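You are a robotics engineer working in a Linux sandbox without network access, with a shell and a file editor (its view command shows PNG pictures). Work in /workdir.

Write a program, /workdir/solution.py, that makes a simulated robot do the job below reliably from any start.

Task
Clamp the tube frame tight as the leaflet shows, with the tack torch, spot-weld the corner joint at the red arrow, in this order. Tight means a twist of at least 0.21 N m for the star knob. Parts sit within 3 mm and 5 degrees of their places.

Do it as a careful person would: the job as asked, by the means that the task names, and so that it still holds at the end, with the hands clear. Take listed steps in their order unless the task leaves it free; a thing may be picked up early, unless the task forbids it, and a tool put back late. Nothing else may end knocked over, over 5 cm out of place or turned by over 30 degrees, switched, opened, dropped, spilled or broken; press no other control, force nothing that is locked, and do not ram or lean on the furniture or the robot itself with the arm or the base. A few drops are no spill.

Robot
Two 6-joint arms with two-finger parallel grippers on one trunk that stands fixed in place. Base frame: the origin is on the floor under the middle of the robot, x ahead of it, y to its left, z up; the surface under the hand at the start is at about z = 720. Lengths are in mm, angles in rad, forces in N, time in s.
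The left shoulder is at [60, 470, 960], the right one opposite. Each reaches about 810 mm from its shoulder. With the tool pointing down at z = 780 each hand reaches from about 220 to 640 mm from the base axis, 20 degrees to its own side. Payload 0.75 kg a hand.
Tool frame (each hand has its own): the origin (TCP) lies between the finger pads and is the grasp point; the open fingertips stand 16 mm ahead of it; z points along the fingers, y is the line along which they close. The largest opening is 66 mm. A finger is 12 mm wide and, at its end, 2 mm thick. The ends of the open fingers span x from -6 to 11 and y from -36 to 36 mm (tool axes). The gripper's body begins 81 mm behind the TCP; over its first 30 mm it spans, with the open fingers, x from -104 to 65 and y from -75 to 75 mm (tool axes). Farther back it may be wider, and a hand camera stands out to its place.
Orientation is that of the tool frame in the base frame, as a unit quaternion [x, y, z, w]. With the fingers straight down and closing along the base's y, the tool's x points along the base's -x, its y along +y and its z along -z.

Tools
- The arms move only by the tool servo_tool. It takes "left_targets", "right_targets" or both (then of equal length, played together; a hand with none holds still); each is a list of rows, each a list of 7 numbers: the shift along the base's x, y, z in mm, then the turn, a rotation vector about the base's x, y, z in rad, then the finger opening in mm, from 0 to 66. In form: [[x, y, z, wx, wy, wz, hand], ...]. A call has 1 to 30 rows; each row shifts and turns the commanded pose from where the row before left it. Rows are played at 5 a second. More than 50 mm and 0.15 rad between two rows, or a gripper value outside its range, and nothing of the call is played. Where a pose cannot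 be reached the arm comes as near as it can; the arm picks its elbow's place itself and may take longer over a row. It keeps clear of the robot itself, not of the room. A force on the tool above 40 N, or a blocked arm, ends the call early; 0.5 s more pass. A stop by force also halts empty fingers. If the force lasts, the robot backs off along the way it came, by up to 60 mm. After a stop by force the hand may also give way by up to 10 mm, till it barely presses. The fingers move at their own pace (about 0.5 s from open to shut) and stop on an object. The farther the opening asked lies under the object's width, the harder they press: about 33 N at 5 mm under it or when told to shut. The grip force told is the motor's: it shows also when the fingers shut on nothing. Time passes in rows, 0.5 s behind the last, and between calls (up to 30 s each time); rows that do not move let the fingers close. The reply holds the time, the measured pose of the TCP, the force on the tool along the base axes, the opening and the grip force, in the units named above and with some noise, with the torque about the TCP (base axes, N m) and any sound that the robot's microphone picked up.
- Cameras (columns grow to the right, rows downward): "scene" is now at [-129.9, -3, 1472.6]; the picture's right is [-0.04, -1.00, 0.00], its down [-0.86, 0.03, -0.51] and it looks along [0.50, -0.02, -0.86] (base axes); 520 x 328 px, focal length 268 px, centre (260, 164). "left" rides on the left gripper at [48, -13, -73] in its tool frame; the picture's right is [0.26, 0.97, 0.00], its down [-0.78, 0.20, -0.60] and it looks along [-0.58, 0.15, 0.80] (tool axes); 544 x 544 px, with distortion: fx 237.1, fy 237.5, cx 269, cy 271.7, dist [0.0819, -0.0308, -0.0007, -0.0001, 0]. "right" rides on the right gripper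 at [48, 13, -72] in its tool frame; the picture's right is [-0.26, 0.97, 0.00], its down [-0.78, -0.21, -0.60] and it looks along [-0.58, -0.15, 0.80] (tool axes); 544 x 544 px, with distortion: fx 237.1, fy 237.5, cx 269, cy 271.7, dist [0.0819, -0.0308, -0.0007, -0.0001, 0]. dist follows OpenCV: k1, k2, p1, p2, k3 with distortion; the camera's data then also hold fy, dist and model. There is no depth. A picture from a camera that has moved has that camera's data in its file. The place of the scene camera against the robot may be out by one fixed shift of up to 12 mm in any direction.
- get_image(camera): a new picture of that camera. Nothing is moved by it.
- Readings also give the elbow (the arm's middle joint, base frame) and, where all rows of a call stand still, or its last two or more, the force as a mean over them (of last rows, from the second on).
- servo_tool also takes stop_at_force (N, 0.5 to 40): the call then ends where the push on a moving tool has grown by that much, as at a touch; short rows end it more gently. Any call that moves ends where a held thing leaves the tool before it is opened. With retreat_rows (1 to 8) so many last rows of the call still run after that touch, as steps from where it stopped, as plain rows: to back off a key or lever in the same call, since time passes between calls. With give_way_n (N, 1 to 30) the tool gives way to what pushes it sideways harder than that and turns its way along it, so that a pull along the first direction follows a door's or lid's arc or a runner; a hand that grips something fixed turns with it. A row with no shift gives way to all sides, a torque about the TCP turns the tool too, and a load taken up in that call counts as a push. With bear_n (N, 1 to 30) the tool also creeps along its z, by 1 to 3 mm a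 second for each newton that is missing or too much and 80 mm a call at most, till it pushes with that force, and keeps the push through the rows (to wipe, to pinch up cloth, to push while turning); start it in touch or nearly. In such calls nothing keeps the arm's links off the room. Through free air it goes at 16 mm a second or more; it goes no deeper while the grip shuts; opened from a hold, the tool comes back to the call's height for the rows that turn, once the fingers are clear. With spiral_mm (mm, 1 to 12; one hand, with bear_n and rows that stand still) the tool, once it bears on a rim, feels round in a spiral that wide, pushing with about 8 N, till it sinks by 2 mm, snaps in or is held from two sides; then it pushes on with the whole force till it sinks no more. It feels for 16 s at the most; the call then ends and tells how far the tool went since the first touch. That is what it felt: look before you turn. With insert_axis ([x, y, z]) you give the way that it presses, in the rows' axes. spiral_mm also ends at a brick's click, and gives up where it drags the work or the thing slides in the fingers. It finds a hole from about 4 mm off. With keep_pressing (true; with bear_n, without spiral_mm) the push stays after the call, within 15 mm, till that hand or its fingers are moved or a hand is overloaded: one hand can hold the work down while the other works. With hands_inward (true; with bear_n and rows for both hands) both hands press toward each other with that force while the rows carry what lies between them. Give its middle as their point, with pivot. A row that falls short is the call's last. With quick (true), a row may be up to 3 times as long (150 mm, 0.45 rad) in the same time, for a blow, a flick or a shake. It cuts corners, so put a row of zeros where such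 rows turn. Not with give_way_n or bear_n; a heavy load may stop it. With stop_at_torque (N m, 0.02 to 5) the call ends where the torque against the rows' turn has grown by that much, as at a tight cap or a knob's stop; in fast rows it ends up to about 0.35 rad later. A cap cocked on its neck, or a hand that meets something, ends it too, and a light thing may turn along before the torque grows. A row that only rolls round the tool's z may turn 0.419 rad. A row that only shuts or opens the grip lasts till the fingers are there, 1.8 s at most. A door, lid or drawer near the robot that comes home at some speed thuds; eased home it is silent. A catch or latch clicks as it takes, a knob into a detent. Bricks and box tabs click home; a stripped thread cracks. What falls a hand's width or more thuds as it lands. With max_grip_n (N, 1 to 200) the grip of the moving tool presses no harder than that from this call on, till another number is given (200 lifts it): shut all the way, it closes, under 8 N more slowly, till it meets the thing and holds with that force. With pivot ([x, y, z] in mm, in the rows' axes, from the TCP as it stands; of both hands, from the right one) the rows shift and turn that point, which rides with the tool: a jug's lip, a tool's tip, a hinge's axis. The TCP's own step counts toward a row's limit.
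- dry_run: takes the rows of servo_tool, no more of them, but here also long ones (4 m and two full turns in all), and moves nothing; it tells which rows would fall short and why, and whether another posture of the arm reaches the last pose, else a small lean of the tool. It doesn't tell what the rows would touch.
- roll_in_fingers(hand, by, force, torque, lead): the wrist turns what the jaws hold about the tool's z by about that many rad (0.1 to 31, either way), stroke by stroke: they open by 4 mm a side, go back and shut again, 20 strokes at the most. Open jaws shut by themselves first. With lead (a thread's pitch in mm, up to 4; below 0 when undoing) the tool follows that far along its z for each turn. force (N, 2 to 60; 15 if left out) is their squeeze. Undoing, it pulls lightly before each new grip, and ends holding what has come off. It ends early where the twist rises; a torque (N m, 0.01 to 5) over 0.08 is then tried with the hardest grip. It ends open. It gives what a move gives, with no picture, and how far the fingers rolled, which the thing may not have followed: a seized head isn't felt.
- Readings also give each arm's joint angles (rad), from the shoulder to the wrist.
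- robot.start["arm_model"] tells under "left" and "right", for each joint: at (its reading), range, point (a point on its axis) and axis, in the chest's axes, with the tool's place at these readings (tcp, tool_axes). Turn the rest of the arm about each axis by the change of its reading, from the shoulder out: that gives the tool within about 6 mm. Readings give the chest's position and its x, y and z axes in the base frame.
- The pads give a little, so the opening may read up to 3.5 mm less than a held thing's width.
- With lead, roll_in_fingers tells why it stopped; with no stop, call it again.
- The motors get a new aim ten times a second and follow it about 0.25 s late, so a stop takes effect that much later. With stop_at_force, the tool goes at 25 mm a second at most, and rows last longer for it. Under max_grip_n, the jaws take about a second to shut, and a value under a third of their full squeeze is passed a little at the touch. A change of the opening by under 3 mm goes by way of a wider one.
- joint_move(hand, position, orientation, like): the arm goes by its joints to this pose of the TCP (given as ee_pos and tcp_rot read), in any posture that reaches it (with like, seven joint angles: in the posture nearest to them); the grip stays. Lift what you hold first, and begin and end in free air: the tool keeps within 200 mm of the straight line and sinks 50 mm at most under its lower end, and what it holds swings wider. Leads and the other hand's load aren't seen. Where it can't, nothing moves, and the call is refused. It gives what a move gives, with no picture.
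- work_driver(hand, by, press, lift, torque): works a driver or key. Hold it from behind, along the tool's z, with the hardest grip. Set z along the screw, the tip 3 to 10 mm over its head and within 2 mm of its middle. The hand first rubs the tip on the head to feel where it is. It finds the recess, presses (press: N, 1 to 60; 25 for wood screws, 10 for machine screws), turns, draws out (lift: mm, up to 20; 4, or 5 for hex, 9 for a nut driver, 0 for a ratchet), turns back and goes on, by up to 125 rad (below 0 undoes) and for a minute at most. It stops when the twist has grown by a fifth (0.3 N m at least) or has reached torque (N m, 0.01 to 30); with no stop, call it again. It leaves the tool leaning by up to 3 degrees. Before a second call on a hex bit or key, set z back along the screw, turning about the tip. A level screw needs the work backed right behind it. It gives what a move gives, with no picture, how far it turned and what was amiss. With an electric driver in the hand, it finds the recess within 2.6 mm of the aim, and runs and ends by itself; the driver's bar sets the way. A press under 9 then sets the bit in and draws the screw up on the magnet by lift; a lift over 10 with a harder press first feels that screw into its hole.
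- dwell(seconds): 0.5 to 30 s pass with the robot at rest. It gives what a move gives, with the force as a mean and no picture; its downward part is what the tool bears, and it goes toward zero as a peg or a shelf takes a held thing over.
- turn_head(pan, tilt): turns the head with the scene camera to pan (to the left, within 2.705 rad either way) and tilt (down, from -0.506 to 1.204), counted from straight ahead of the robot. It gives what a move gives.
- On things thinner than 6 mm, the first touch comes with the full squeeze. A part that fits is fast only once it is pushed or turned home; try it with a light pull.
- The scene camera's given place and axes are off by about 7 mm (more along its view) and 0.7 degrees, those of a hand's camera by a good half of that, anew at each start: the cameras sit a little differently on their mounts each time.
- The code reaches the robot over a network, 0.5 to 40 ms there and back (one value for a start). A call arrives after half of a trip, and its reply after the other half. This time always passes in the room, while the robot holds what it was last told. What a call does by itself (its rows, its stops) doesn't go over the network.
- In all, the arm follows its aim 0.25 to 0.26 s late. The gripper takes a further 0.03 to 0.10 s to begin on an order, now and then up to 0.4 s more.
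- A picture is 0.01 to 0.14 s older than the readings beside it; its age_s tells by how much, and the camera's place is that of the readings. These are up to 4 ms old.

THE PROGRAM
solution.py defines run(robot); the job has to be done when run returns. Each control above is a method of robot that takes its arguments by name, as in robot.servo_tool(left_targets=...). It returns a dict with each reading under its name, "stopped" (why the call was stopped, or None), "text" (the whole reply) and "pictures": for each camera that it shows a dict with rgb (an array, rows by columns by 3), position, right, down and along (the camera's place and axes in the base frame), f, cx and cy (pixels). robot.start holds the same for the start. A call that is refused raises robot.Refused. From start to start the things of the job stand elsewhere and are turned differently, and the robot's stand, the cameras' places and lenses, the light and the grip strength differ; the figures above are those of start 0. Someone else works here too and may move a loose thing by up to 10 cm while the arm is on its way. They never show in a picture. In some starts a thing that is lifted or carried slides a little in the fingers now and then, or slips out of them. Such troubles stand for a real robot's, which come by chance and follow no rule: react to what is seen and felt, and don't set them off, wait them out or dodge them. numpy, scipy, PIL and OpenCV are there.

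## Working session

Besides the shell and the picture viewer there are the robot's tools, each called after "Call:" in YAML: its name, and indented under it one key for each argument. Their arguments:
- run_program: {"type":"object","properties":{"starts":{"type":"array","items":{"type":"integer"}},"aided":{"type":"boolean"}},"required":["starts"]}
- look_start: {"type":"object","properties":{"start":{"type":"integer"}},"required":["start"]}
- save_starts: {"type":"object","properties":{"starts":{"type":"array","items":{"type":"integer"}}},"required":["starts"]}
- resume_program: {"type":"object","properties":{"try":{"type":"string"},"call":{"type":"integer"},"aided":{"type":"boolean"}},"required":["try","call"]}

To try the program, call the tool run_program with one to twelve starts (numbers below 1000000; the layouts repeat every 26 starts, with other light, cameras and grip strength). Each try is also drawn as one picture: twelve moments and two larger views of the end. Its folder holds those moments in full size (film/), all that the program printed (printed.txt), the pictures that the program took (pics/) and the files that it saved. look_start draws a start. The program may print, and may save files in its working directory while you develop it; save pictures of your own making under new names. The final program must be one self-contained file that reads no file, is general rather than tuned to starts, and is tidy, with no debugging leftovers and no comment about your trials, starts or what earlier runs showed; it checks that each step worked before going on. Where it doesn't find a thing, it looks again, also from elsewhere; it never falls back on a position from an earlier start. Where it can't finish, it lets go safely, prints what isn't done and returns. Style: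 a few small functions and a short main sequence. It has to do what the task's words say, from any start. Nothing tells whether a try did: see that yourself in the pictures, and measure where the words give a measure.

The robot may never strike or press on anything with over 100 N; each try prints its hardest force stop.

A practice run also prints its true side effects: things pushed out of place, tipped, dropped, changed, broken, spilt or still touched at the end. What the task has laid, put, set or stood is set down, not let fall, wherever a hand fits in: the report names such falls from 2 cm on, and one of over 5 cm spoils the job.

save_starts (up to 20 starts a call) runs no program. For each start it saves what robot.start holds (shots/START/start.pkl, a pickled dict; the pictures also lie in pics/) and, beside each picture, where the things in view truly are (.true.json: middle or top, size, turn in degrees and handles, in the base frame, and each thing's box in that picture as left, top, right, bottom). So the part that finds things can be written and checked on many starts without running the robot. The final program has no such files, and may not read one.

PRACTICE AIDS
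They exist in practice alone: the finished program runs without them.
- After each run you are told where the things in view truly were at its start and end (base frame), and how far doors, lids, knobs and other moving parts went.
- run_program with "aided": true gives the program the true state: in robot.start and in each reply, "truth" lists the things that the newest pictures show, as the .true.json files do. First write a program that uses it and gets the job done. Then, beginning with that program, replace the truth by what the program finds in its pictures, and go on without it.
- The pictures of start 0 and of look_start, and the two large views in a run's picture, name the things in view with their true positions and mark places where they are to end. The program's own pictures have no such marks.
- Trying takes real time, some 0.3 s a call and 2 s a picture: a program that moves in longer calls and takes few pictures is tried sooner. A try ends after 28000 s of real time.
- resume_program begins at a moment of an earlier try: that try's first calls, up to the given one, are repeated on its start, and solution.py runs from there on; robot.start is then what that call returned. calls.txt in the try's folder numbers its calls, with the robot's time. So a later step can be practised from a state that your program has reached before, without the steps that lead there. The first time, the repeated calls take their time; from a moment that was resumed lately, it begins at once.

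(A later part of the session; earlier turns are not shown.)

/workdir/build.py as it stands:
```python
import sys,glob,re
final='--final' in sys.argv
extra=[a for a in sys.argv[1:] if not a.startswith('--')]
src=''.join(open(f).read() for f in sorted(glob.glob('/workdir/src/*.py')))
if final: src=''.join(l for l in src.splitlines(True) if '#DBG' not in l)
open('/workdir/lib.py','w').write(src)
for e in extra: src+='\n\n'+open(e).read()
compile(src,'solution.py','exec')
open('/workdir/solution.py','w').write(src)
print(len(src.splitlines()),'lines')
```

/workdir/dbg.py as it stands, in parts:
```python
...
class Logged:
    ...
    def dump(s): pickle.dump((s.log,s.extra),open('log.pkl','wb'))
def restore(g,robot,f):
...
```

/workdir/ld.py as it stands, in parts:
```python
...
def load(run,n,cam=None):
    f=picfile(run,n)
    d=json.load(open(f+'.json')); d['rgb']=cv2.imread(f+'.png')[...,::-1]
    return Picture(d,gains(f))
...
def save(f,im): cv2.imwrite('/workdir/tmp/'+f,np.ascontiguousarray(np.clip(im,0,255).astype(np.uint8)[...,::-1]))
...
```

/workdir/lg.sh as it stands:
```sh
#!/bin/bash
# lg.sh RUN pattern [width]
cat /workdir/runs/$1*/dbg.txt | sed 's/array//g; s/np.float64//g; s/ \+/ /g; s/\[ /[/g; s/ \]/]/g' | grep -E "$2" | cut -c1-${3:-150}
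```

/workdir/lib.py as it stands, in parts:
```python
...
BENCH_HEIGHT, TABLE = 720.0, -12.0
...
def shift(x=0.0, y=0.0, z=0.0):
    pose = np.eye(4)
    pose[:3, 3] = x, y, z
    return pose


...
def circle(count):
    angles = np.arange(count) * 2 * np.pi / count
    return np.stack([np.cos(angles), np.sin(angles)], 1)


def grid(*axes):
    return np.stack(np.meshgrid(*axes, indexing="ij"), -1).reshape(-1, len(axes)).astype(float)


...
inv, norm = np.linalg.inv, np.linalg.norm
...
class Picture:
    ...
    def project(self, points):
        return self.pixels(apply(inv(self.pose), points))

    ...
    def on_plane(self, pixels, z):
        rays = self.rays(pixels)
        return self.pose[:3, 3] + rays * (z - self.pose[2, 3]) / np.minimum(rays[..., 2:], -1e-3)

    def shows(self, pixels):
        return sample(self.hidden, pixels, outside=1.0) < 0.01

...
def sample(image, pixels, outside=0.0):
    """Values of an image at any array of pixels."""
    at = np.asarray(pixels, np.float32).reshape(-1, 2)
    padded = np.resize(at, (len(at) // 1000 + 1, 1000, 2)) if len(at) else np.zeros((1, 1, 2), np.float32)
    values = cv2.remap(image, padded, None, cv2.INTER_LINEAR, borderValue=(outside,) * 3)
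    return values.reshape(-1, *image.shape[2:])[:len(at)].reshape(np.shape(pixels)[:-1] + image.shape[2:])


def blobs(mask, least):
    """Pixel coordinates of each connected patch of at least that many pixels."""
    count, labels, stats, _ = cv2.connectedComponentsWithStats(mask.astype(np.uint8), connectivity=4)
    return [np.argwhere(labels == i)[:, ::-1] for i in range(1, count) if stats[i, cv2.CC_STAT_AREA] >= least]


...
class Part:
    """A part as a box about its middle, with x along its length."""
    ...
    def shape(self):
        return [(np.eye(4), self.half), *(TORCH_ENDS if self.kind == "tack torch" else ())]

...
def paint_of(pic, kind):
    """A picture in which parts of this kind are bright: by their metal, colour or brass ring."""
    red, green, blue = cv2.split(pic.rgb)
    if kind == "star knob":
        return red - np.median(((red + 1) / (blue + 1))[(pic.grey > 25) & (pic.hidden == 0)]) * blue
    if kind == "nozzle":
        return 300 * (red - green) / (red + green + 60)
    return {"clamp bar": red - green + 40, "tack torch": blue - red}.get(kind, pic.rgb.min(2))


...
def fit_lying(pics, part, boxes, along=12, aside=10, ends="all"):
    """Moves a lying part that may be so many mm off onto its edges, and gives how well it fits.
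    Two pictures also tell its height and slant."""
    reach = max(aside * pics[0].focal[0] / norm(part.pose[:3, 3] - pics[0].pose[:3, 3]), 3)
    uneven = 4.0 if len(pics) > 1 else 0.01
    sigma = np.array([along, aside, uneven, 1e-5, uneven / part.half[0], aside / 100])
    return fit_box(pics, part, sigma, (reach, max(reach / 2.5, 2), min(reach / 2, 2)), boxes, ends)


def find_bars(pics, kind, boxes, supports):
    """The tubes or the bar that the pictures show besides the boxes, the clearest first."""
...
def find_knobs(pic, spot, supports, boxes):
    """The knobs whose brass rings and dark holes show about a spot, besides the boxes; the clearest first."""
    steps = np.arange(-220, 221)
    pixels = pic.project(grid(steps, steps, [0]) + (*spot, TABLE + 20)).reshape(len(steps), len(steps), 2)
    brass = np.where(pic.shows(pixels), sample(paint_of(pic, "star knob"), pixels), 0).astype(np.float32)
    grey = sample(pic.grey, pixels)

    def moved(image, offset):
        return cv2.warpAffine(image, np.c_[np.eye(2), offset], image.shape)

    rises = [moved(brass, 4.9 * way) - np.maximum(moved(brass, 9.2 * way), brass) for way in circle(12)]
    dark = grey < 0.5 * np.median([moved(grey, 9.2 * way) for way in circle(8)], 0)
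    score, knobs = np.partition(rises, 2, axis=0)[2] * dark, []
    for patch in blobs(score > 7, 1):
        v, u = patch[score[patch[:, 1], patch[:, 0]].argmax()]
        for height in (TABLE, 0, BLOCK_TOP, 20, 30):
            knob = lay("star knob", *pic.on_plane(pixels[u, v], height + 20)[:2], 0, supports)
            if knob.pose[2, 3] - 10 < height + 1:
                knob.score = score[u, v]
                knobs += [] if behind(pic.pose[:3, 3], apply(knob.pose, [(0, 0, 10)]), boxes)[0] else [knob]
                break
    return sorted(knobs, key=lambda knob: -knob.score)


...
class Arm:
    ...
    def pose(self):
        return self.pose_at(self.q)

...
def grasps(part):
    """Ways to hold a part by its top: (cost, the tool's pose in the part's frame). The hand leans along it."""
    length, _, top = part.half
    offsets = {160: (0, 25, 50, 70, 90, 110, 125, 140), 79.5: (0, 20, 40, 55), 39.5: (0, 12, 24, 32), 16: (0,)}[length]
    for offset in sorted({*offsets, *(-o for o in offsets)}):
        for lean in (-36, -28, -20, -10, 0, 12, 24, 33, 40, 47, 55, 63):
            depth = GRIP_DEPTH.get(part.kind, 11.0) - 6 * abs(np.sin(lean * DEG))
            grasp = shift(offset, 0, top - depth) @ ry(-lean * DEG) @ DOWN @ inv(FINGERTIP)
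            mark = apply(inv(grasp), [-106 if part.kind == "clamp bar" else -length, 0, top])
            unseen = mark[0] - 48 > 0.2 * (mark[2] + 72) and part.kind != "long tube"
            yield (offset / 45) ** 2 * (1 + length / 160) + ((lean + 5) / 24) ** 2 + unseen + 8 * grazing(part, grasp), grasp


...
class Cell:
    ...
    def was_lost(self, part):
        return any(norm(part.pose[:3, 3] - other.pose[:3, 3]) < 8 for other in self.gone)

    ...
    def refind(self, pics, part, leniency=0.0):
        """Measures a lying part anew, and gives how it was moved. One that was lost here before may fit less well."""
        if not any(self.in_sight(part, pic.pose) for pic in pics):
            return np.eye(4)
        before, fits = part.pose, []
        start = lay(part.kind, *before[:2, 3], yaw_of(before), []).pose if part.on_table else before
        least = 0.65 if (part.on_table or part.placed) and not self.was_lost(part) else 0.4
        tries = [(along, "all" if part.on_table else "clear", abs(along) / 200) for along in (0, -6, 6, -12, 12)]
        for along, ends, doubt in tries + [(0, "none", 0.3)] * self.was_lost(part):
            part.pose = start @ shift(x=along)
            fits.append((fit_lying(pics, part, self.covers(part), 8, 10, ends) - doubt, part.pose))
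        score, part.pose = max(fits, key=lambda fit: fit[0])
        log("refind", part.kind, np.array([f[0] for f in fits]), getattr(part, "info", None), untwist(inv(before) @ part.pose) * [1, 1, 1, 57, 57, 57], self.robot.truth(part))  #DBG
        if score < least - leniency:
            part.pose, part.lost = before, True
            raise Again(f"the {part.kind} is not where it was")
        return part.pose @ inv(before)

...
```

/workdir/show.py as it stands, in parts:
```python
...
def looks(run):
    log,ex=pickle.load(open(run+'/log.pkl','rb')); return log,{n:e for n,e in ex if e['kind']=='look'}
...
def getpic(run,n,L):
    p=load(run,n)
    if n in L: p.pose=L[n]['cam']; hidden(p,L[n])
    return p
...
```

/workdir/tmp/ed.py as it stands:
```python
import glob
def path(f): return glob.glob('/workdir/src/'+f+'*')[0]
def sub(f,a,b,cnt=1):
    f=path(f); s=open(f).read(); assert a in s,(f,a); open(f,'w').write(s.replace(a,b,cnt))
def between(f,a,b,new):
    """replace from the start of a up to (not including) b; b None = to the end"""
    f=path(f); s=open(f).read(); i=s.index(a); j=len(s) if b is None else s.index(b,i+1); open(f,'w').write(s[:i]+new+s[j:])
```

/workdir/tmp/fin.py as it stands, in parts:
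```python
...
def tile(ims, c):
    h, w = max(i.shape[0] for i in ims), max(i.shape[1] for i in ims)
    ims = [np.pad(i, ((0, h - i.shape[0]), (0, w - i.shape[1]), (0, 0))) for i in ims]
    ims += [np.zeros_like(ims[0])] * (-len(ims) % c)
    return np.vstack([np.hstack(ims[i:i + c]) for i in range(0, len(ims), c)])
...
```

```bash
cd /workdir && n=$(grep -n "CHECKPOINT 756" runs/068_start407/dbg.txt | cut -d: -f1); tail -n +$n runs/068_start407/dbg.txt | grep -E "LEG|AGAIN|survey|knob\?|refind|gripped|take" | sed 's/array//g; s/np.float64//g; s/ \+/ /g' | cut -c1-170 | head -30; grep -E "knob\?" runs/068_start407/dbg.txt | head -4| cut -c1-170; echo; ./lg.sh 068_start410 "TACK|aim|pushed|off|bead|AGAIN|seen|SOUND" 190 | tail -42; ./lg.sh 068_start399 "lowered|wiggle|press|check|cut" | tail -16
```

```text
[756 1301s] AGAIN no star knob is within reach
[768 1319s] knob? [ 213.32 -429.25] [ 185.32 -491.25] 25.411432 T-err [ 0.32 -0.25 0. ] yaw -47.0 tilt 0/0.0
[768 1319s] survey [('tac', 64, -422, 90, -1), ('sta', 185, -491, -2, 0)]
[768 1319s] LEG star knob [ 0. -100.] from [ 185. -491. -2.] right s 0.0 lean 55.0 cost [23.32 0.61 0.71] [-58. 50. 30.]
[770 1331s] refind star knob [0.84 0.81 0.81 0.78 0.78] (24, 24, 0, 0) [-4.26 -2.32 -0. -0. -0. 0. ] T-err [-3.94 -2.56 -0. ] yaw -47.0 tilt 0/0.0
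[770 1331s] take ((0.6), ([ 0., 0., 28.]), None)
[772 1333s] refind star knob [0.84 0.81 0.81 0.65 0.44] (24, 12, 0, 0) [-0.27 0.33 -0. 0. -0. -0.01] T-err [-4.21 -2.23 -0. ] yaw -47.0 tilt 0/0.0
[775 1336s] gripped 30.2 [-0.86 0.09 0.61] 32.6
[786 1355s] LEG star knob [ 0. -100.] from [-58. 50. 30.] right s 0.0 lean -10.0 cost [0.75 0.55 0.12] True
[789 1366s] refind star knob [ 0. -0.03 0.3 -0.06 0.32] (24, 9, 0, 0) [ 8.85 5.34 0. 0. -0. -0. ] T-err [1.85 5.34 0. ] yaw -16.0 tilt 0/0.0
[789 1366s] AGAIN the star knob is not where it was
[836 1464s] survey [('tac', 64, -422, 90, -1)]
[836 1464s] AGAIN no star knob is within reach
[873 1522s] survey [('tac', 64, -422, 90, -1)]
[873 1522s] AGAIN no star knob is within reach
[895 1555s] knob? [-135. 0.] [-51.58 49.09] 17.753525 T-err [-0.58 -0.91 0. ] yaw -16.0 tilt 0/0.0
[895 1555s] survey [('tac', 64, -422, 90, -1), ('sta', -52, 49, 30, 0)]
[895 1555s] LEG star knob [ 0. -100.] from [-52. 49. 30.] right s 0.0 lean -10.0 cost [1.24 1.03 0.12] True
[897 1563s] refind star knob [ 0.42 -0.03 0.39 -0.06 -0.06 0.12] (24, 10, 0, 0) [ 1.51 2.9 -0. -0. -0. 0. ] T-err [ 0.93 1.99 -0. ] yaw -16.0 tilt 0/0.0
[897 1563s] take ((1.0), ([ 0., 0., 28.]), None)
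[899 1565s] refind star knob [ 0.84 0.81 0.81 0.36 -0.06] (24, 10, 0, 0) [-0.32 -2.59 -0. 0. 0. 0. ] T-err [ 0.61 -0.6 -0. ] yaw -16.0 tilt 0/0.0
[902 1568s] gripped 30.2 [1.85 0.76 0.16] 32.6
[924 1604s] refind star knob [ 0.84 0.81 0.81 -0.06 -0.06] (24, 24, 0, 0) [-0.32 -0.17 -0. 0. -0. 0. ] T-err [-0.32 -0.17 -0. ] yaw -15.0 tilt 0/0.0
[1001 1806s] refind star knob [ 0.84 0.81 0.81 -0.06 -0.06] (24, 24, 0, 0) [-0.41 -0.41 -0. 0. -0. -0. ] T-err [-0.15 -0.56 -0. ] yaw 89.0 tilt 0/0.0
[1017 1826s] refind tack torch [0.98 0.95 0.94 0.91 0.83] (244, 234, 60, 38) [-3.96 2.16 -0.2 0. -0.17 1.1 ] T-err [28.14 -0.23 22. ] yaw -0.0 tilt 0/0.2
[1019 1829s] refind tack torch [0.99 0.96 0.95 0.93 0.08] (127, 118, 31, 3) [ 0.02 0.29 -0. 0. 0. 0.05] T-err [28.16 0.06 22. ] yaw 0.0 tilt 0/0.2
[1022 1833s] gripped 31.5 [ 0.52 0.04 -0.48] 32.6
[54 112s] knob? [ -90. -500.] [ -24. -514.] 14.5006275 T-err [-1.  0.  0.] yaw -87.0 tilt 0/0.0
[768 1319s] knob? [ 213.32 -429.25] [ 185.32 -491.25] 25.411432 T-err [ 0.32 -0.25  0.  ] yaw -47.0 tilt 0/0.0
[895 1555s] knob? [-135.    0.] [-51.58  49.09] 17.753525 T-err [-0.58 -0.91  0.  ] yaw -16.0 tilt 0/0.0

[1136 1682s] TACK 44.0
[1145 1697s] seen cross tube 0.77 (126, 97, 0, 0) [-0. -0.01 -0.02]
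[1145 1697s] seen nozzle 0.98 (88, 86, 19, 19) [0.39 1.49 -1.11]
[1149 1704s] seen tack torch 0.74 (77, 57, 21, 21) [0.04 -0.58 -1.08]
[1167 1735s] bead 0.018261338
[1167 1735s] AGAIN no bead shows on the joint
[1180 1751s] TACK 44.0
[1189 1766s] seen cross tube 0.77 (126, 97, 0, 0) [-0. -0.01 -0.]
[1189 1766s] seen nozzle 0.99 (88, 87, 19, 19) [0.04 0.93 -0.84]
[1193 1774s] seen tack torch 0.73 (73, 53, 21, 21) [-0.08 -1.25 -0.81]
[1197 1778s] aim [-1.95 1.15 0.77]
[1200 1780s] aim [0.35 -0.45 -0.95]
[1203 1782s] aim [-1.47 -0.3 -0.51]
[1204 1787s] SOUND heard: click
[1204 1787s] pushed [-0.29 -1.47 0.83] [([-78.16, -151.09, 33.46]), -2.4, (-136.0, 22, ([19., -70., 141.]))]
[1205 1788s] off 0 [1.07 -0.19 -10.58] [([-77.68, -151.67, 33.5]), -4.5, (-136.0, 22, ([19., -70., 141.]))]
[1220 1815s] bead 0.17550302
[431 730s] press [-0.8 -0.14 -0.67 -0.8 -0.33 -0.93]
[439 737s] check 0.84 (135, 135, 0, 0) [0.03 0.45 -0.67 0.03 0.63 -0.41] T-err [0.54 -1. -0.54] yaw 0.1 tilt 0/0.2
[459 780s] lowered [1.33 0.53 18.62 1.32 1.49 17.94]
[463 783s] lowered [-0.42 0.62 12.54 -0.43 1.43 10.97]
[463 783s] wiggle [-0.42 0.62 12.54 -0.43 1.43 10.97]
[464 785s] wiggle [0.88 0.66 6.67 0.88 1.62 7.93]
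[465 786s] cut short left stopped in row 3 (left hand): the force on the tool passed its limit at 40 N (the readings are from after the stop); the com
[466 787s] press [1.12 0.97 9.44 1.12 0.44 8.61]
[467 788s] press [1.12 1.12 8.68 1.11 0.16 7.74]
[468 789s] press [1.26 0.76 7.66 1.26 0.63 7.66]
[477 800s] check 0.84 (531, 531, 0, 0) [-0.07 0.57 11.88 -0.35 0.84 -1.63] T-err [-0.3 1. -0.88] yaw 0.0 tilt 2/2.4
[502 836s] lowered [0.05 -0.95 9.86 0.05 -0.18 10.84]
[502 836s] wiggle [0.05 -0.95 9.86 0.05 -0.18 10.84]
[503 838s] wiggle [-0.28 -0.92 -0.9 -0.28 -1.1 0.05]
[504 839s] press [-0.49 -0.45 -0.94 -0.49 0.02 -0.85]
[511 846s] check 0.84 (462, 462, 0, 0) [-0.02 0.35 -1.01 -0.02 1.27 -2.45] T-err [0.81 -1. -1.73] yaw 0.2 tilt 0/0.3
```

```bash
cd /workdir && python3 - <<'E'
import pickle
log,ex=pickle.load(open('runs/068_start407/log.pkl','rb'))
print([(n,kw.get('camera')[0]) for n,name,kw,r in log if name=='get_image' and 768<n<900])
E
cat > tmp/crop.py <<'E'
"""crop.py RUN:start x,y,z half n... : zoomed crops about a world point"""
import sys; sys.path.insert(0,'/workdir')
from show import *
a=sys.argv[1:]; r,s=a[0].split(':'); run=f'/workdir/runs/{int(r):03d}_start{s}'
P=np.array(list(map(float,a[1].split(',')))); h=int(a[2]); log,L=looks(run); ims=[]
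for n in map(int,a[3:]):
    p=getpic(run,n,L); u,v=p.project(P[None])[0].astype(int)
    im=np.pad(p.rgb.clip(0,255),((300,300),(300,300),(0,0)))[max(v+300-h,0):v+300+h,max(u+300-h,0):u+300+h]
    if im.shape[:2]!=(2*h,2*h): im=np.zeros((2*h,2*h,3))
    im=(255*(cv2.resize(im,(270,270),interpolation=cv2.INTER_CUBIC).clip(0,255)/255)**.8).astype(np.uint8)[::-1,::-1].copy()
    cv2.putText(im,str(n),(4,16),0,.6,(255,255,0),2); ims.append(im)
save('a.png',tile(ims,6))
E
```

```text
[(770, 'r'), (772, 'r'), (777, 'r'), (780, 'r'), (782, 'r'), (789, 'r'), (792, 's'), (794, 'r'), (796, 'r'), (799, 'l'), (802, 'r'), (804, 'r'), (807, 'l'), (810, 'r'), (813, 'l'), (816, 'r'), (818, 'r'), (820, 'r'), (822, 'r'), (825, 'l'), (827, 'l'), (830, 'r'), (832, 'r'), (834, 'r'), (836, 'r'), (838, 's'), (840, 'r'), (842, 'r'), (844, 'r'), (846, 'r'), (848, 'r'), (850, 'r'), (852, 'r'), (854, 'r'), (856, 'r'), (858, 'r'), (860, 'r'), (862, 'r'), (864, 'r'), (867, 'l'), (869, 'l'), (871, 'l'), (873, 'l'), (875, 's'), (877, 'r'), (879, 'r'), (881, 'r'), (883, 'r'), (885, 'r'), (887, 'r'), (889, 'r'), (891, 'r'), (893, 'r'), (895, 'r'), (897, 'r'), (899, 'r')]
```

```bash
cd /workdir && python3 tmp/crop.py 68:407 -51,50,40 36 777 780 782 789 794 796 799 802 804 807 846 895 897 899 && echo ok
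```

```text
ok
```

View /workdir/tmp/a.png

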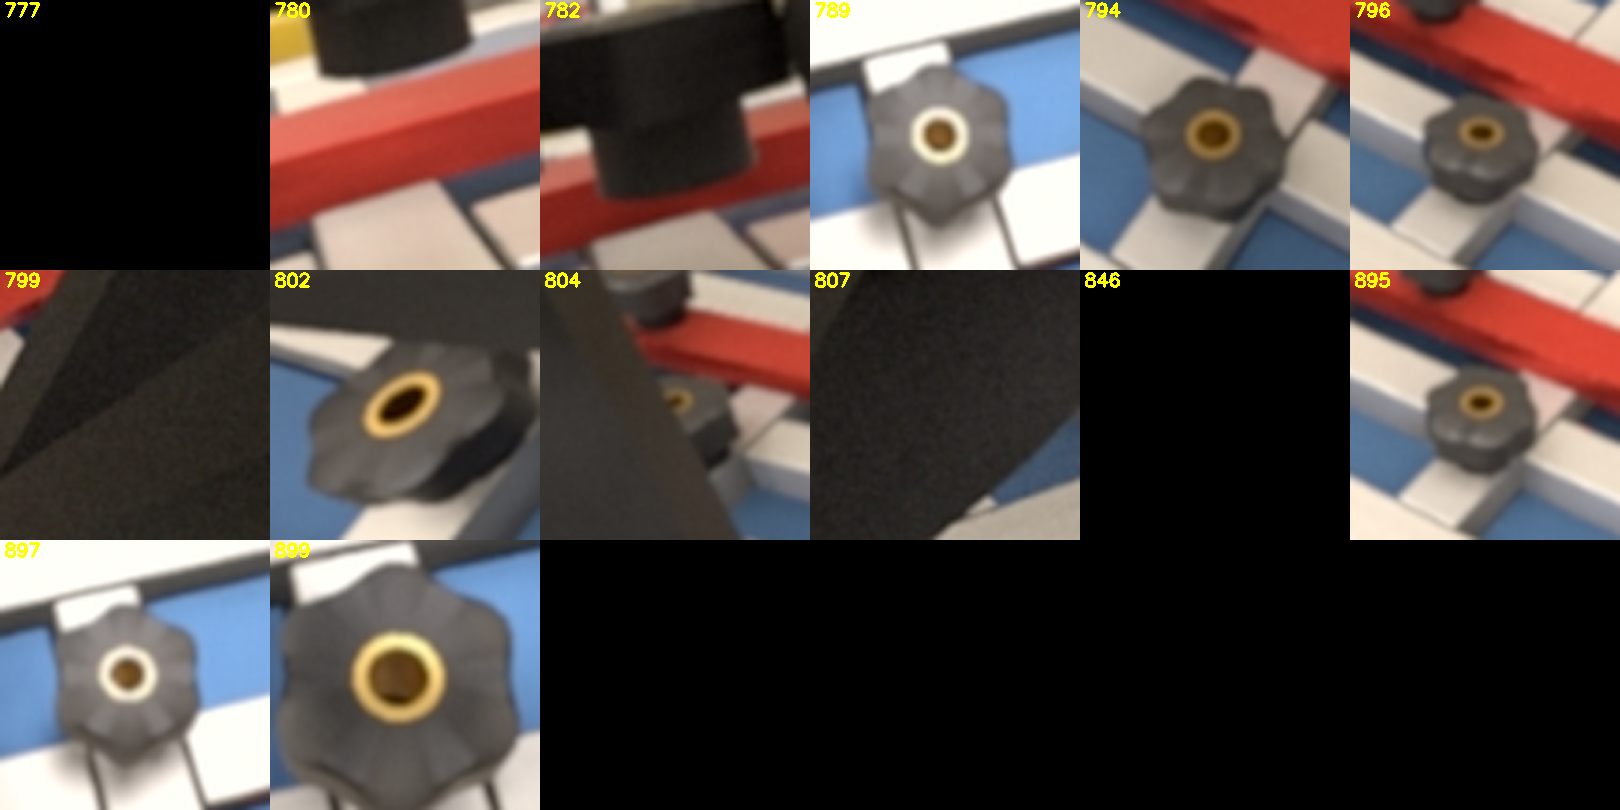

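```bash
cd /workdir && cat ld.py && cat > tmp/kn.py <<'E'
import sys; sys.path.insert(0,'/workdir')
from show import *
import lib, random
random.seed(1)
def cands(pic,spot):
    steps=np.arange(-220,221)
    pixels=pic.project(grid(steps,steps,[0])+(*spot,TABLE+20)).reshape(len(steps),len(steps),2)
    field=paint_of(pic,'star knob')+0.8*np.maximum(pic.grey-190,0)
    brass=np.where(pic.shows(pixels),sample(field,pixels),0).astype(np.float32)
    grey=sample(pic.grey,pixels)
    moved=lambda im,o: cv2.warpAffine(im,np.c_[np.eye(2),o],im.shape)
    rises=[moved(brass,4.9*w)-np.maximum(moved(brass,9.2*w),brass) for w in circle(12)]
    score=np.partition(rises,2,axis=0)[2]
    out=np.median([moved(grey,9.2*w) for w in circle(8)],0); ring=np.median([moved(grey,4.9*w) for w in circle(8)],0)
    rb=np.partition([moved(brass,4.9*w)-moved(brass,9.2*w) for w in circle(12)],2,axis=0)[2]
    for patch in blobs(score>3,1):
        v,u=patch[score[patch[:,1],patch[:,0]].argmax()]
        yield pixels[u,v],score[u,v],grey[u,v],ring[u,v],out[u,v],rb[u,v]
rows=[]
for run in sorted(glob.glob('/workdir/runs/06[258]*'))[int(sys.argv[1])::2]:
    log,L=looks(run); T={n:r.get('truth') for n,_,_,r in log}
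    st=int(run.split('start')[1])%26
    J=next(np.array(j+(732,)) for j,ls in {(465,-60):(0,6,14,19,25),(415,-10):(1,4,8,11,21,22),(465,40):(2,12,23,24),(465,-10):(3,5,10),(515,-10):(7,),(515,-60):(9,15,18),(415,40):(13,16),(515,-110):(17,),(465,-110):(20,)}.items() if st in ls)
    ns=[n for n,e in L.items() if e['width']>60 and abs(e['tool'][2,3]-135)<8 and e['tool'][2,2]<-.98]
    ns=random.sample(ns,min(len(ns),60 if run.endswith('407') else 14))
    for n in ns:
        p=getpic(run,n,L); spot=L[n]['tool'][:2,3]+[40,0]
        tk=[(np.array(t['centre'])-J,t.get('tilt')) for k in (n,n-1) for t in T.get(k) or [] if t['name']=='star knob']
        tp=[(p.project((c+[0,0,10])[None])[0],c,t) for c,t in tk]
        for px,*f in cands(p,spot):
            d=[(norm(px-q),c) for q,c,t in tp]; d=min(d,key=lambda x:x[0]) if d else (99,None)
            rows.append((run[14:],n,d[0]<5,d[1][2] if d[0]<5 else 0,p.on_plane(px[None],8)[0,:2].round(),*f))
pickle.dump(rows,open(f'/workdir/tmp/kn{sys.argv[1]}.pkl','wb'))
E
time (python3 tmp/kn.py 0 & python3 tmp/kn.py 1; wait); python3 - <<'E'
import pickle,numpy as np
R=pickle.load(open('/workdir/tmp/kn0.pkl','rb'))+pickle.load(open('/workdir/tmp/kn1.pkl','rb'))
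print(len(R),sum(r[2] for r in R))
f=lambda r:'%s %d z%.0f %s sc %.0f hole %.0f ring %.0f out %.0f rb %.0f  h/o %.2f h/r %.2f'%(r[0],r[1],r[3],r[4],*r[5:],r[6]/r[8],r[6]/r[7])
print('true, missed');[print(f(r)) for r in R if r[2] and not(r[5]>7 and r[6]<.5*r[8]) and r[3]<35][:40]
print('false');[print(f(r)) for r in sorted(R,key=lambda r:-r[5]) if not r[2] and r[5]>6 and r[6]<1.0*r[8]][:40]
E
```

```text
import sys,json,pickle,glob,os; sys.path.insert(0,'/workdir')
from lib import *
np.set_printoptions(precision=2,suppress=True,linewidth=200)
_c={}
def picfile(run,n):
    if run not in _c:
        log,_=pickle.load(open(run+'/log.pkl','rb'))
        fs=sorted((f for f in glob.glob(run+'/pics/*.png') if not os.path.basename(f).startswith('000')),key=lambda f:int(os.path.basename(f).split('_')[0]))
        ns=[l[0] for l in log if l[1]=='get_image']
        _c[run]=dict(zip(ns,fs[len(fs)-len(ns):]))
    return _c[run][n][:-4]
def load(run,n,cam=None):
    f=picfile(run,n)
    d=json.load(open(f+'.json')); d['rgb']=cv2.imread(f+'.png')[...,::-1]
    return Picture(d,gains(f))
def gains(f):
    g=os.path.dirname(f)+'/000_'+f.split('_')[-1]+'.png'
    return white_balance({'rgb':cv2.imread(g)[...,::-1]}) if os.path.exists(g) else 1
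def save(f,im): cv2.imwrite('/workdir/tmp/'+f,np.ascontiguousarray(np.clip(im,0,255).astype(np.uint8)[...,::-1]))
def ortho(pic,pose,x0,x1,y0,y1,res,gamma=1.0,step=10):
    """image of the plane z=0 of pose; x to the right, y up; grid"""
    X,Y=np.meshgrid(np.arange(x0,x1,res),np.arange(y1,y0,-res))
    uv=pic.project(apply(pose,np.stack([X,Y,0*X],-1).reshape(-1,3))).reshape(*X.shape,2).astype(np.float32)
    im=cv2.remap(pic.rgb,uv,None,cv2.INTER_CUBIC); im=(255*(np.clip(im,0,255)/255)**gamma).astype(np.uint8)
    ov=im.copy()
    for x in range(int(np.ceil(x0/step))*step,int(x1),step):
        u=int(round((x-x0)/res)); cv2.line(ov,(u,0),(u,im.shape[0]),(0,255,0) if x%50 else (255,0,255),1)
    for y in range(int(np.ceil(y0/step))*step,int(y1),step):
        v=int(round((y1-y)/res)); cv2.line(ov,(0,v),(im.shape[1],v),(0,255,0) if y%50 else (255,0,255),1)
    im=cv2.addWeighted(im,.75,ov,.25,0)
    for x in range(int(np.ceil(x0/50))*50,int(x1),50): cv2.putText(im,str(x),(int((x-x0)/res),12),0,.4,(255,255,0),1)
    for y in range(int(np.ceil(y0/50))*50,int(y1),50): cv2.putText(im,str(y),(0,int((y1-y)/res)),0,.4,(255,255,0),1)
    return im
def tile(ims,cols):
    H=max(i.shape[0] for i in ims);W=max(i.shape[1] for i in ims); rows=(len(ims)+cols-1)//cols
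    M=np.zeros((rows*H,cols*W,3),np.uint8)
    for k,i in enumerate(ims): M[k//cols*H:k//cols*H+i.shape[0],k%cols*W:k%cols*W+i.shape[1]]=np.clip(i,0,255)
    return M
283 152
true, missed
062_start195 521 z30 [-69. -57.] sc 19 hole 40 ring 128 out 79 rb 85  h/o 0.51 h/r 0.31
062_start199 784 z30 [-67.  52.] sc 10 hole 50 ring 107 out 52 rb 69  h/o 0.96 h/r 0.47
065_start302 545 z30 [-68. -54.] sc 24 hole 41 ring 104 out 65 rb 68  h/o 0.63 h/r 0.40
065_start304 54 z-2 [  11. -491.] sc 4 hole 11 ring 61 out 41 rb 25  h/o 0.28 h/r 0.18
065_start310 516 z30 [-68. -53.] sc 22 hole 44 ring 113 out 67 rb 79  h/o 0.66 h/r 0.39
068_start323 587 z30 [-44. -52.] sc 15 hole 33 ring 54 out 32 rb 46  h/o 1.04 h/r 0.62
068_start399 52 z-2 [   5. -312.] sc 3 hole 15 ring 62 out 43 rb 30  h/o 0.35 h/r 0.24
065_start309 499 z30 [-65. -52.] sc 31 hole 84 ring 156 out 103 rb 101  h/o 0.82 h/r 0.54
068_start407 58 z-2 [ 183. -492.] sc 4 hole 16 ring 66 out 49 rb 35  h/o 0.32 h/r 0.23
068_start407 862 z30 [-42.  56.] sc 15 hole 28 ring 73 out 44 rb 55  h/o 0.63 h/r 0.38
068_start414 700 z30 [-67. -54.] sc 16 hole 48 ring 110 out 63 rb 78  h/o 0.76 h/r 0.43
false
062_start225 769 z0 [  1. 125.] sc 35 hole 46 ring 139 out 97 rb 80  h/o 0.48 h/r 0.33
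062_start225 767 z0 [-62.  51.] sc 23 hole 46 ring 136 out 71 rb 88  h/o 0.66 h/r 0.34
065_start302 521 z0 [169.  83.] sc 23 hole 49 ring 157 out 138 rb 23  h/o 0.36 h/r 0.31
062_start195 498 z0 [168.  82.] sc 22 hole 61 ring 179 out 164 rb 22  h/o 0.37 h/r 0.34
065_start302 521 z0 [169.  90.] sc 11 hole 56 ring 155 out 142 rb 11  h/o 0.39 h/r 0.36
062_start195 496 z0 [175.  54.] sc 9 hole 110 ring 188 out 156 rb 9  h/o 0.70 h/r 0.58
062_start200 81 z0 [176.  69.] sc 7 hole 59 ring 157 out 147 rb 10  h/o 0.40 h/r 0.38
068_start407 531 z0 [-124. -111.] sc 7 hole 134 ring 233 out 138 rb 7  h/o 0.97 h/r 0.58
065_start309 499 z0 [-121. -108.] sc 7 hole 140 ring 244 out 147 rb 7  h/o 0.96 h/r 0.58
062_start200 81 z0 [176.  40.] sc 7 hole 53 ring 153 out 120 rb 7  h/o 0.44 h/r 0.34
real	0m46.421s
user	1m27.356s
sys	0m2.247s
```

```bash
cd /workdir && python3 - <<'E'
s=open('tmp/kn.py').read()
s=s.replace("    for patch in blobs(score>3,1):\n        v,u=patch[score[patch[:,1],patch[:,0]].argmax()]","    s2=rb*(grey<0.7*ring)\n    for patch in blobs(s2>8,1):\n        v,u=patch[s2[patch[:,1],patch[:,0]].argmax()]").replace("else 14)","else 24)").replace("'/workdir/runs/06[258]*'","'/workdir/runs/06[01258]*'")
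open('tmp/kn.py','w').write(s)
E
time (python3 tmp/kn.py 0 & python3 tmp/kn.py 1; wait); python3 - <<'E'
import pickle,numpy as np
R=pickle.load(open('/workdir/tmp/kn0.pkl','rb'))+pickle.load(open('/workdir/tmp/kn1.pkl','rb'))
print(len(R),sum(r[2] for r in R))
f=lambda r:'%s %d z%.0f %s sc %.0f hole %.0f ring %.0f out %.0f rb %.0f  h/o %.2f h/r %.2f'%(r[0],r[1],r[3],r[4],*r[5:],r[6]/r[8],r[6]/r[7])
T=[r for r in R if r[2]]
print('old hits',sum(r[5]>7 and r[6]<.5*r[8] for r in T),'rb hist',np.histogram([r[9] for r in T],[8,12,15,18,21,25,30,40,300])[0])
print('h/r',np.histogram([r[6]/r[7] for r in T],[0,.2,.3,.4,.5,.55,.6,.65,.7])[0])
print('false');[print(f(r)) for r in sorted(R,key=lambda r:-r[9]) if not r[2] and r[9]>13 and not(140<r[4][0]<215 and 20<r[4][1]<130)][:30]
E
```

```text
283 152
old hits 127 rb hist [ 0  1  2  2  2 13 38 93]
h/r [100  22  20   5   1   0   1   2]
false
062_start225 767 z0 [-62.  51.] sc 23 hole 46 ring 136 out 71 rb 88  h/o 0.66 h/r 0.34
062_start225 769 z0 [  1. 125.] sc 35 hole 46 ring 139 out 97 rb 80  h/o 0.48 h/r 0.33
062_start225 767 z0 [  3. 109.] sc 56 hole 243 ring 118 out 82 rb 67  h/o 2.97 h/r 2.06
065_start309 239 z0 [-121.  172.] sc 5 hole 254 ring 239 out 116 rb 25  h/o 2.19 h/r 1.07
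062_start215 180 z0 [ 27. -99.] sc 10 hole 208 ring 119 out 75 rb 14  h/o 2.76 h/r 1.75
068_start415 837 z0 [ -79. -148.] sc 12 hole 240 ring 123 out 183 rb 13  h/o 1.31 h/r 1.95
065_start308 150 z0 [-121.  -92.] sc 4 hole 107 ring 174 out 104 rb 13  h/o 1.03 h/r 0.61Traceback (most recent call last):
Traceback (most recent call last):
  File "/workdir/tmp/kn.py", line 22, in <module>
    log,L=looks(run); T={n:r.get('truth') for n,_,_,r in log}
          ~~~~~^^^^^
  File "/workdir/show.py", line 5, in looks
    log,ex=pickle.load(open(run+'/log.pkl','rb')); return log,{n:e for n,e in ex if e['kind']=='look'}
                       ~~~~^^^^^^^^^^^^^^^^^^^^^
FileNotFoundError: [Errno 2] No such file or directory: '/workdir/runs/060_start161/log.pkl'
  File "/workdir/tmp/kn.py", line 22, in <module>
    log,L=looks(run); T={n:r.get('truth') for n,_,_,r in log}
          ~~~~~^^^^^
  File "/workdir/show.py", line 5, in looks
    log,ex=pickle.load(open(run+'/log.pkl','rb')); return log,{n:e for n,e in ex if e['kind']=='look'}
                       ~~~~^^^^^^^^^^^^^^^^^^^^^
FileNotFoundError: [Errno 2] No such file or directory: '/workdir/runs/060_start159/log.pkl'

real	0m0.528s
user	0m0.918s
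sys	0m0.065s
```

```bash
cd /workdir && sed -i "s/06\[01258\]/06[1258]/" tmp/kn.py && cat > tmp/kn_s.py <<'E'
import pickle,numpy as np
R=pickle.load(open('/workdir/tmp/kn0.pkl','rb'))+pickle.load(open('/workdir/tmp/kn1.pkl','rb'))
print(len(R),sum(r[2] for r in R))
f=lambda r:'%s %d z%.0f %s sc %.0f hole %.0f ring %.0f out %.0f rb %.0f  h/o %.2f h/r %.2f'%(r[0],r[1],r[3],r[4],*r[5:],r[6]/r[8],r[6]/r[7])
T=[r for r in R if r[2]]
print('old hits',sum(r[5]>7 and r[6]<.5*r[8] for r in T),'rb hist',np.histogram([r[9] for r in T],[8,12,15,18,21,25,30,40,300])[0])
print('h/r',np.histogram([r[6]/r[7] for r in T],[0,.2,.3,.4,.5,.55,.6,.65,.7])[0])
print('false');[print(f(r)) for r in sorted(R,key=lambda r:-r[9]) if not r[2] and r[9]>15 and not(140<r[4][0]<215 and 20<r[4][1]<130)][:30]
E
time (python3 tmp/kn.py 0 & python3 tmp/kn.py 1; wait); python3 tmp/kn_s.py | head -36
```

```text
444 214
old hits 150 rb hist [ 11   5   1   2  10  14  56 115]
h/r [124  27  36  11   5   4   3   4]
false
062_start225 767 z0 [-62.  51.] sc 23 hole 46 ring 136 out 71 rb 88  h/o 0.66 h/r 0.34
062_start225 769 z0 [  1. 126.] sc 24 hole 56 ring 144 out 96 rb 85  h/o 0.58 h/r 0.39
061_start176 179 z0 [   5. -116.] sc -46 hole 115 ring 179 out 126 rb 72  h/o 0.91 h/r 0.64
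062_start228 302 z0 [-10. -83.] sc -93 hole 111 ring 181 out 151 rb 64  h/o 0.74 h/r 0.62
068_start401 571 z0 [ 117. -358.] sc -102 hole 39 ring 70 out 78 rb 63  h/o 0.50 h/r 0.56
061_start176 143 z0 [  4. 113.] sc -45 hole 76 ring 136 out 106 rb 60  h/o 0.72 h/r 0.56
061_start176 191 z0 [  5. 113.] sc -41 hole 76 ring 134 out 108 rb 59  h/o 0.70 h/r 0.56
068_start407 768 z0 [ 138. -472.] sc -80 hole 58 ring 88 out 77 rb 58  h/o 0.75 h/r 0.65
062_start225 769 z0 [-64.  63.] sc -17 hole 50 ring 190 out 118 rb 57  h/o 0.43 h/r 0.26
068_start313 498 z0 [  17. -368.] sc -65 hole 46 ring 71 out 80 rb 57  h/o 0.58 h/r 0.65
061_start176 155 z0 [   5. -115.] sc -40 hole 77 ring 160 out 115 rb 57  h/o 0.67 h/r 0.48
061_start176 179 z0 [  4. 113.] sc -53 hole 100 ring 164 out 117 rb 56  h/o 0.86 h/r 0.61
061_start176 167 z0 [   5. -116.] sc -43 hole 94 ring 165 out 114 rb 55  h/o 0.82 h/r 0.57
061_start176 191 z0 [   5. -115.] sc -44 hole 94 ring 152 out 115 rb 54  h/o 0.82 h/r 0.62
065_start304 60 z0 [ 141. -480.] sc -66 hole 45 ring 68 out 56 rb 54  h/o 0.81 h/r 0.66
061_start176 298 z0 [  7. 116.] sc -45 hole 101 ring 152 out 96 rb 53  h/o 1.05 h/r 0.67
061_start176 155 z0 [  4. 113.] sc -52 hole 86 ring 138 out 107 rb 51  h/o 0.81 h/r 0.63
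061_start176 143 z0 [   3. -116.] sc -48 hole 98 ring 156 out 116 rb 50  h/o 0.84 h/r 0.63
061_start176 167 z0 [  3. 113.] sc -54 hole 91 ring 138 out 107 rb 49  h/o 0.86 h/r 0.66
068_start407 881 z0 [   7. -145.] sc -18 hole 36 ring 73 out 132 rb 46  h/o 0.28 h/r 0.50
062_start187 61 z0 [ 6. 86.] sc -85 hole 70 ring 133 out 114 rb 44  h/o 0.62 h/r 0.53
062_start200 83 z0 [ 42. 444.] sc -14 hole 25 ring 39 out 11 rb 44  h/o 2.24 h/r 0.64
062_start200 60 z0 [ 146. -481.] sc -104 hole 40 ring 63 out 63 rb 42  h/o 0.63 h/r 0.63
062_start187 61 z0 [ 7. 87.] sc -78 hole 111 ring 174 out 113 rb 41  h/o 0.98 h/r 0.63
068_start414 168 z0 [  1. -91.] sc -85 hole 88 ring 144 out 123 rb 40  h/o 0.72 h/r 0.61
061_start176 179 z0 [  5. 112.] sc -76 hole 96 ring 141 out 115 rb 40  h/o 0.83 h/r 0.68
061_start176 143 z0 [   5. -115.] sc -74 hole 97 ring 147 out 114 rb 38  h/o 0.84 h/r 0.66
068_start407 848 z0 [ 139. -481.] sc -150 hole 61 ring 103 out 83 rb 38  h/o 0.73 h/r 0.59
061_start176 298 z0 [  6. 117.] sc -51 hole 95 ring 150 out 99 rb 35  h/o 0.96 h/r 0.64
062_start228 302 z0 [ -9. -84.] sc -123 hole 122 ring 187 out 150 rb 35  h/o 0.82 h/r 0.65
068_start401 666 z0 [  16. -462.] sc -23 hole 48 ring 69 out 62 rb 33  h/o 0.77 h/r 0.69
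062_start187 63 z0 [ 57. 455.] sc -15 hole 24 ring 56 out 13 rb 33  h/o 1.90 h/r 0.44
real	0m58.397s
user	1m49.589s
sys	0m2.475s
```

```bash
cd /workdir/tmp && cat > e4.py <<'E'
from ed import *
sub('c_','''        return red - np.median(((red + 1) / (blue + 1))[(pic.grey > 25) & (pic.hidden == 0)]) * blue
''','''        cast = np.median(((red + 1) / (blue + 1))[(pic.grey > 25) & (pic.hidden == 0)])
        return red - cast * blue + 0.8 * np.maximum(pic.grey - 190, 0)
''')
sub('c_','''by their metal, colour or brass ring."""''','''by their metal, their colour, or their brass ring and its glare."""''')
sub('c_','''    dark = grey < 0.5 * np.median([moved(grey, 9.2 * way) for way in circle(8)], 0)
''','''    dark = grey < 0.55 * np.max([np.median([moved(grey, r * way) for way in circle(8)], 0) for r in (4.9, 9.2)], 0)
''')
sub('c_','''    Two pictures also tell its height and slant."""''','''    Two pictures also tell its height and slant; one from the side tells a knob's height rather than its distance."""''')
sub('c_','''    sigma = np.array([along, aside, uneven, 1e-5, uneven / part.half[0], aside / 100])
''','''    sigma = np.array([along, aside, uneven, 1e-5, uneven / part.half[0], aside / 100])
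    way = part.pose[:3, 3] - pics[0].pose[:3, 3]
    if part.kind == "star knob" and abs(way[2]) < 0.6 * norm(way):
        sigma[2] = 0.6 * aside
''')
sub('f_','''        tries = [(along, "all" if part.on_table else "clear", abs(along) / 200) for along in (0, -6, 6, -12, 12)]
        for along, ends, doubt in tries + [(0, "none", 0.3)] * self.was_lost(part):
            part.pose = start @ shift(x=along)
''','''        ways = circle(8 if part.kind == "star knob" else 2)
        tries = [(step, "all" if part.on_table else "clear", norm(step) / 200) for step in ((0, 0), *6 * ways, *12 * ways)]
        for step, ends, doubt in tries + [((0, 0), "none", 0.3)] * self.was_lost(part):
            part.pose = start @ shift(*step)
''')
sub('e_','''            grasp = shift(offset, 0, top - depth) @''','''            beyond = 4 * (part.kind == "star knob" and lean >= 40)
            grasp = shift(offset + beyond, 0, top - depth) @''')
E
python3 e4.py && cd .. && python3 build.py && cat > tmp/kr.py <<'E'
import sys; sys.path.insert(0,'/workdir')
from show import *
import lib, dbg, re
lib.LOG=open('/dev/null','w')
class R:
    start={}
    def stamp(s): return ''
    def truth(s,p): return ''
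JIGS={(465,-60):(0,6,14,19,25),(415,-10):(1,4,8,11,21,22),(465,40):(2,12,23,24),(465,-10):(3,5,10),(515,-10):(7,),(515,-60):(9,15,18),(415,40):(13,16),(515,-110):(17,),(465,-110):(20,)}
for run in sorted(glob.glob('/workdir/runs/06[1258]*')):
    log,L=looks(run); T={n:r.get('truth') for n,_,_,r in log}; txt=open(run+'/dbg.txt').read()
    J=next(np.array(j+(732,)) for j,ls in JIGS.items() if int(run.split('start')[1])%26 in ls)
    cell=dbg.restore(lib.__dict__,R(),glob.glob(run+'/state_*.pkl')[0]); prev=None
    for m in re.finditer(r'\[(\d+) \d+s\] refind star knob.*T-err \[(.*?)\]',txt):
        n=int(m.group(1)); e=L[n]; p=getpic(run,n,L)
        cell.parts=[Part(k,pose) for k,pose in e['parts']]
        ks=[q for q in cell.parts if q.kind=='star knob']; knob=min(ks,key=lambda q:norm((q.pose-e['tool'])[:2,3]))
        if prev is not None and n-prev[0]<4: knob.pose=prev[1]
        way=knob.pose[:3,3]-p.pose[:3,3]; el=np.degrees(np.arcsin(-way[2]/norm(way))); before=knob.pose
        try: cell.refind([p],knob,0.15*(not knob.on_table)); ok=''
        except Again: ok='LOST'
        prev=n,knob.pose
        t=min((np.array(t['centre'])-J for t in T[n] if t['name']=='star knob'),key=lambda c:norm(c-before[:3,3]),default=np.zeros(3))
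        old=np.array(m.group(2).split(),float); new=knob.pose[:3,3]-t
        if el<40 or ok or norm(new-old)>1: print(run[14:],n,'el %.0f'%el,'before',(before[:3,3]-t).round(1),'old',old,'new',new.round(1),ok)
E
time python3 tmp/kr.py
```

```text
1956 lines
061_start163 619 el 56 before [-1. -5.  0.] old [ 0.58  0.25 -0.67] new [-0.4  0.2 -0. ] 
061_start163 621 el 57 before [-0.4  0.2 -0. ] old [ 0.54  0.53 -0.67] new [-0.3  0.2 -0. ] 
061_start163 757 el 71 before [59. 24.  0.] old [59. 24.  0.] new [59. 24.  0.] LOST
061_start171 562 el 47 before [-1. -1.  0.] old [ 0.5   0.5  -0.42] new [-0.9  0.6 -0. ] 
061_start171 564 el 47 before [-0.9  0.6 -0. ] old [ 0.39  0.66 -0.43] new [-1.   0.6 -0. ] 
061_start173 558 el 40 before [0. 0. 0.] old [-0.42 -0.85 -0.  ] new [-0.4 -0.8 -0. ] 
061_start173 704 el 21 before [-0. -1.  0.] old [-0.79 -1.34 -0.  ] new [ 0.4 -0.8 -0.4] 
061_start173 706 el 24 before [ 0.4 -0.8 -0.4] old [-0.48 -1.17 -0.  ] new [ 3.6  0.6 -1.5] 
061_start173 726 el 68 before [ 0. -3.  0.] old [-0.41 -0.4  -0.97] new [ 0.4 -0.7 -0. ] 
061_start173 728 el 73 before [ 0.4 -0.7 -0. ] old [-0.6  -0.52 -0.96] new [ 0.3 -0.7 -0. ] 
062_start184 641 el 62 before [-0. -2.  0.] old [ 0.07  0.27 -0.13] new [-0. -2.  0.] LOST
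062_start187 593 el 65 before [-0. -2.  0.] old [-0.45  0.08 -0.01] new [12.1 14.8 -0. ] 
062_start187 595 el 82 before [12.1 14.8 -0. ] old [-0.9   0.01  0.02] new [2.4 9.8 0. ] 
062_start189 576 el 57 before [ 1. -2.  0.] old [ 0.73  0.36 -0.75] new [-0.4  0.3 -0. ] 
062_start189 578 el 57 before [-0.4  0.3 -0. ] old [ 0.63  0.45 -0.75] new [-0.4  0.2 -0. ] 
062_start191 553 el 46 before [-1. -2.  0.] old [ 1.5   0.17 -0.52] new [-0.   0.2 -0. ] 
062_start191 555 el 44 before [-0.   0.2 -0. ] old [ 1.25  0.35 -0.54] new [-0.3  0.3 -0. ] 
062_start195 523 el 73 before [ 1. -2.  0.] old [-1.46 -0.69 -4.13] new [ 0.5 -0.  -0. ] 
062_start195 525 el 74 before [ 0.5 -0.  -0. ] old [-1.81 -0.02 -4.11] new [-0.   0.3 -0. ] 
062_start197 599 el 45 before [-1.  0.  0.] old [ 1.49 -0.24 -0.42] new [-0.1 -0.2 -0. ] 
062_start197 601 el 41 before [-0.1 -0.2 -0. ] old [ 1.35 -0.11 -0.43] new [-0.3 -0.2 -0. ] 
062_start199 627 el 39 before [0. 0. 0.] old [-0.37 -0.86 -0.  ] new [-0.4 -0.9 -0. ] 
062_start199 764 el 21 before [-1. -1.  0.] old [-0.86 -1.24 -0.  ] new [-0.1 -1.  -0.3] 
062_start199 766 el 24 before [-0.1 -1.  -0.3] old [-1.72 -1.22 -0.  ] new [ 2.5  0.4 -1.6] 
062_start199 786 el 67 before [-1. -4.  0.] old [-0.01 -0.61 -1.04] new [ 0.8 -0.8 -0. ] 
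062_start199 788 el 74 before [ 0.8 -0.8 -0. ] old [-0.5  -0.58 -1.02] new [ 0.1 -0.7 -0. ] 
062_start225 611 el 39 before [0. 0. 0.] old [-0.32 -0.67 -0.  ] new [-0.3 -0.7 -0. ] 
062_start225 733 el 46 before [  0. 100.  40.] old [-0.67 -0.84 -0.  ] new [-0.7 99.2 40. ] 
062_start225 748 el 21 before [ 184. -490.   -2.] old [ 183.85 -591.    -42.  ] new [ 185.1 -490.5   -2.5] 
062_start225 750 el 24 before [ 185.1 -490.5   -2.5] old [ 183.91 -591.11  -42.  ] new [ 188.5 -489.4   -3.7] 
062_start225 769 el 67 before [-58.  50.  30.] old [-54.95 -47.82 -10.24] new [-55.   52.3  30. ] 
062_start225 771 el 75 before [-55.   52.3  30. ] old [-55.2  -47.91 -10.24] new [-55.  52.  30.] 
062_start225 790 el 65 before [   0. -100.   47.] old [  -0.13 -200.21    7.  ] new [  -0.1 -100.2   47. ] 
062_start225 868 el 65 before [   0. -100.   40.] old [  -0.35 -200.28   -0.  ] new [  -0.4 -100.3   40. ] 
065_start303 721 el 37 before [0. 0. 0.] old [-0.57 -0.7  -0.  ] new [ 0.7  0.2 -1.1] 
065_start303 861 el 19 before [-0.7  0.8  0. ] old [-1.91 -0.28 -0.  ] new [-0.3  0.4 -0.5] 
065_start303 863 el 20 before [-0.3  0.4 -0.5] old [-2.87 -0.93 -0.  ] new [ 0.8  0.4 -1.1] 
065_start303 881 el 70 before [-4. -3.  0.] old [ 0.28 -0.92 -0.  ] new [-0.1 -2.3 -0. ] 
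065_start309 478 el 70 before [-0. -0.  0.] old [-0.03  0.03 -0.  ] new [ 0.4 -1.4 -0. ] 
068_start323 570 el 27 before [-1.  2.  0.] old [ 0.17  2.61 -0.  ] new [-0.2  0.4 -1. ] 
068_start323 572 el 16 before [-0.2  0.4 -1. ] old [ 0.14  3.97 -0.  ] new [-0.3  0.7 -0.7] 
068_start407 620 el 37 before [0. 0. 0.] old [-0.6 -1.2 -0. ] new [-0.6 -1.2 -0. ] 
068_start407 770 el 20 before [ 0.3 -0.2  0. ] old [-3.94 -2.56 -0.  ] new [ 0.2 -0.9 -1.4] 
068_start407 772 el 22 before [ 0.2 -0.9 -1.4] old [-4.21 -2.23 -0.  ] new [ 2.3  0.4 -2.1] 
068_start407 789 el 71 before [-7.  0.  0.] old [1.85 5.34 0.  ] new [ 0.6 -0.5 -0. ] 
068_start407 897 el 72 before [-0.6 -0.9  0. ] old [ 0.93  1.99 -0.  ] new [ 0.4 -0.6 -0. ] 
068_start427 574 el 26 before [-1.  2.  0.] old [ 0.38  3.57 -0.  ] new [ 0.1  1.4 -0.9] 
068_start427 576 el 14 before [ 0.1  1.4 -0.9] old [ 0.81  7.43 -0.  ] new [ 0.1  1.4 -0.9] LOST
real	1m13.497s
user	1m12.339s
sys	0m0.330s
```

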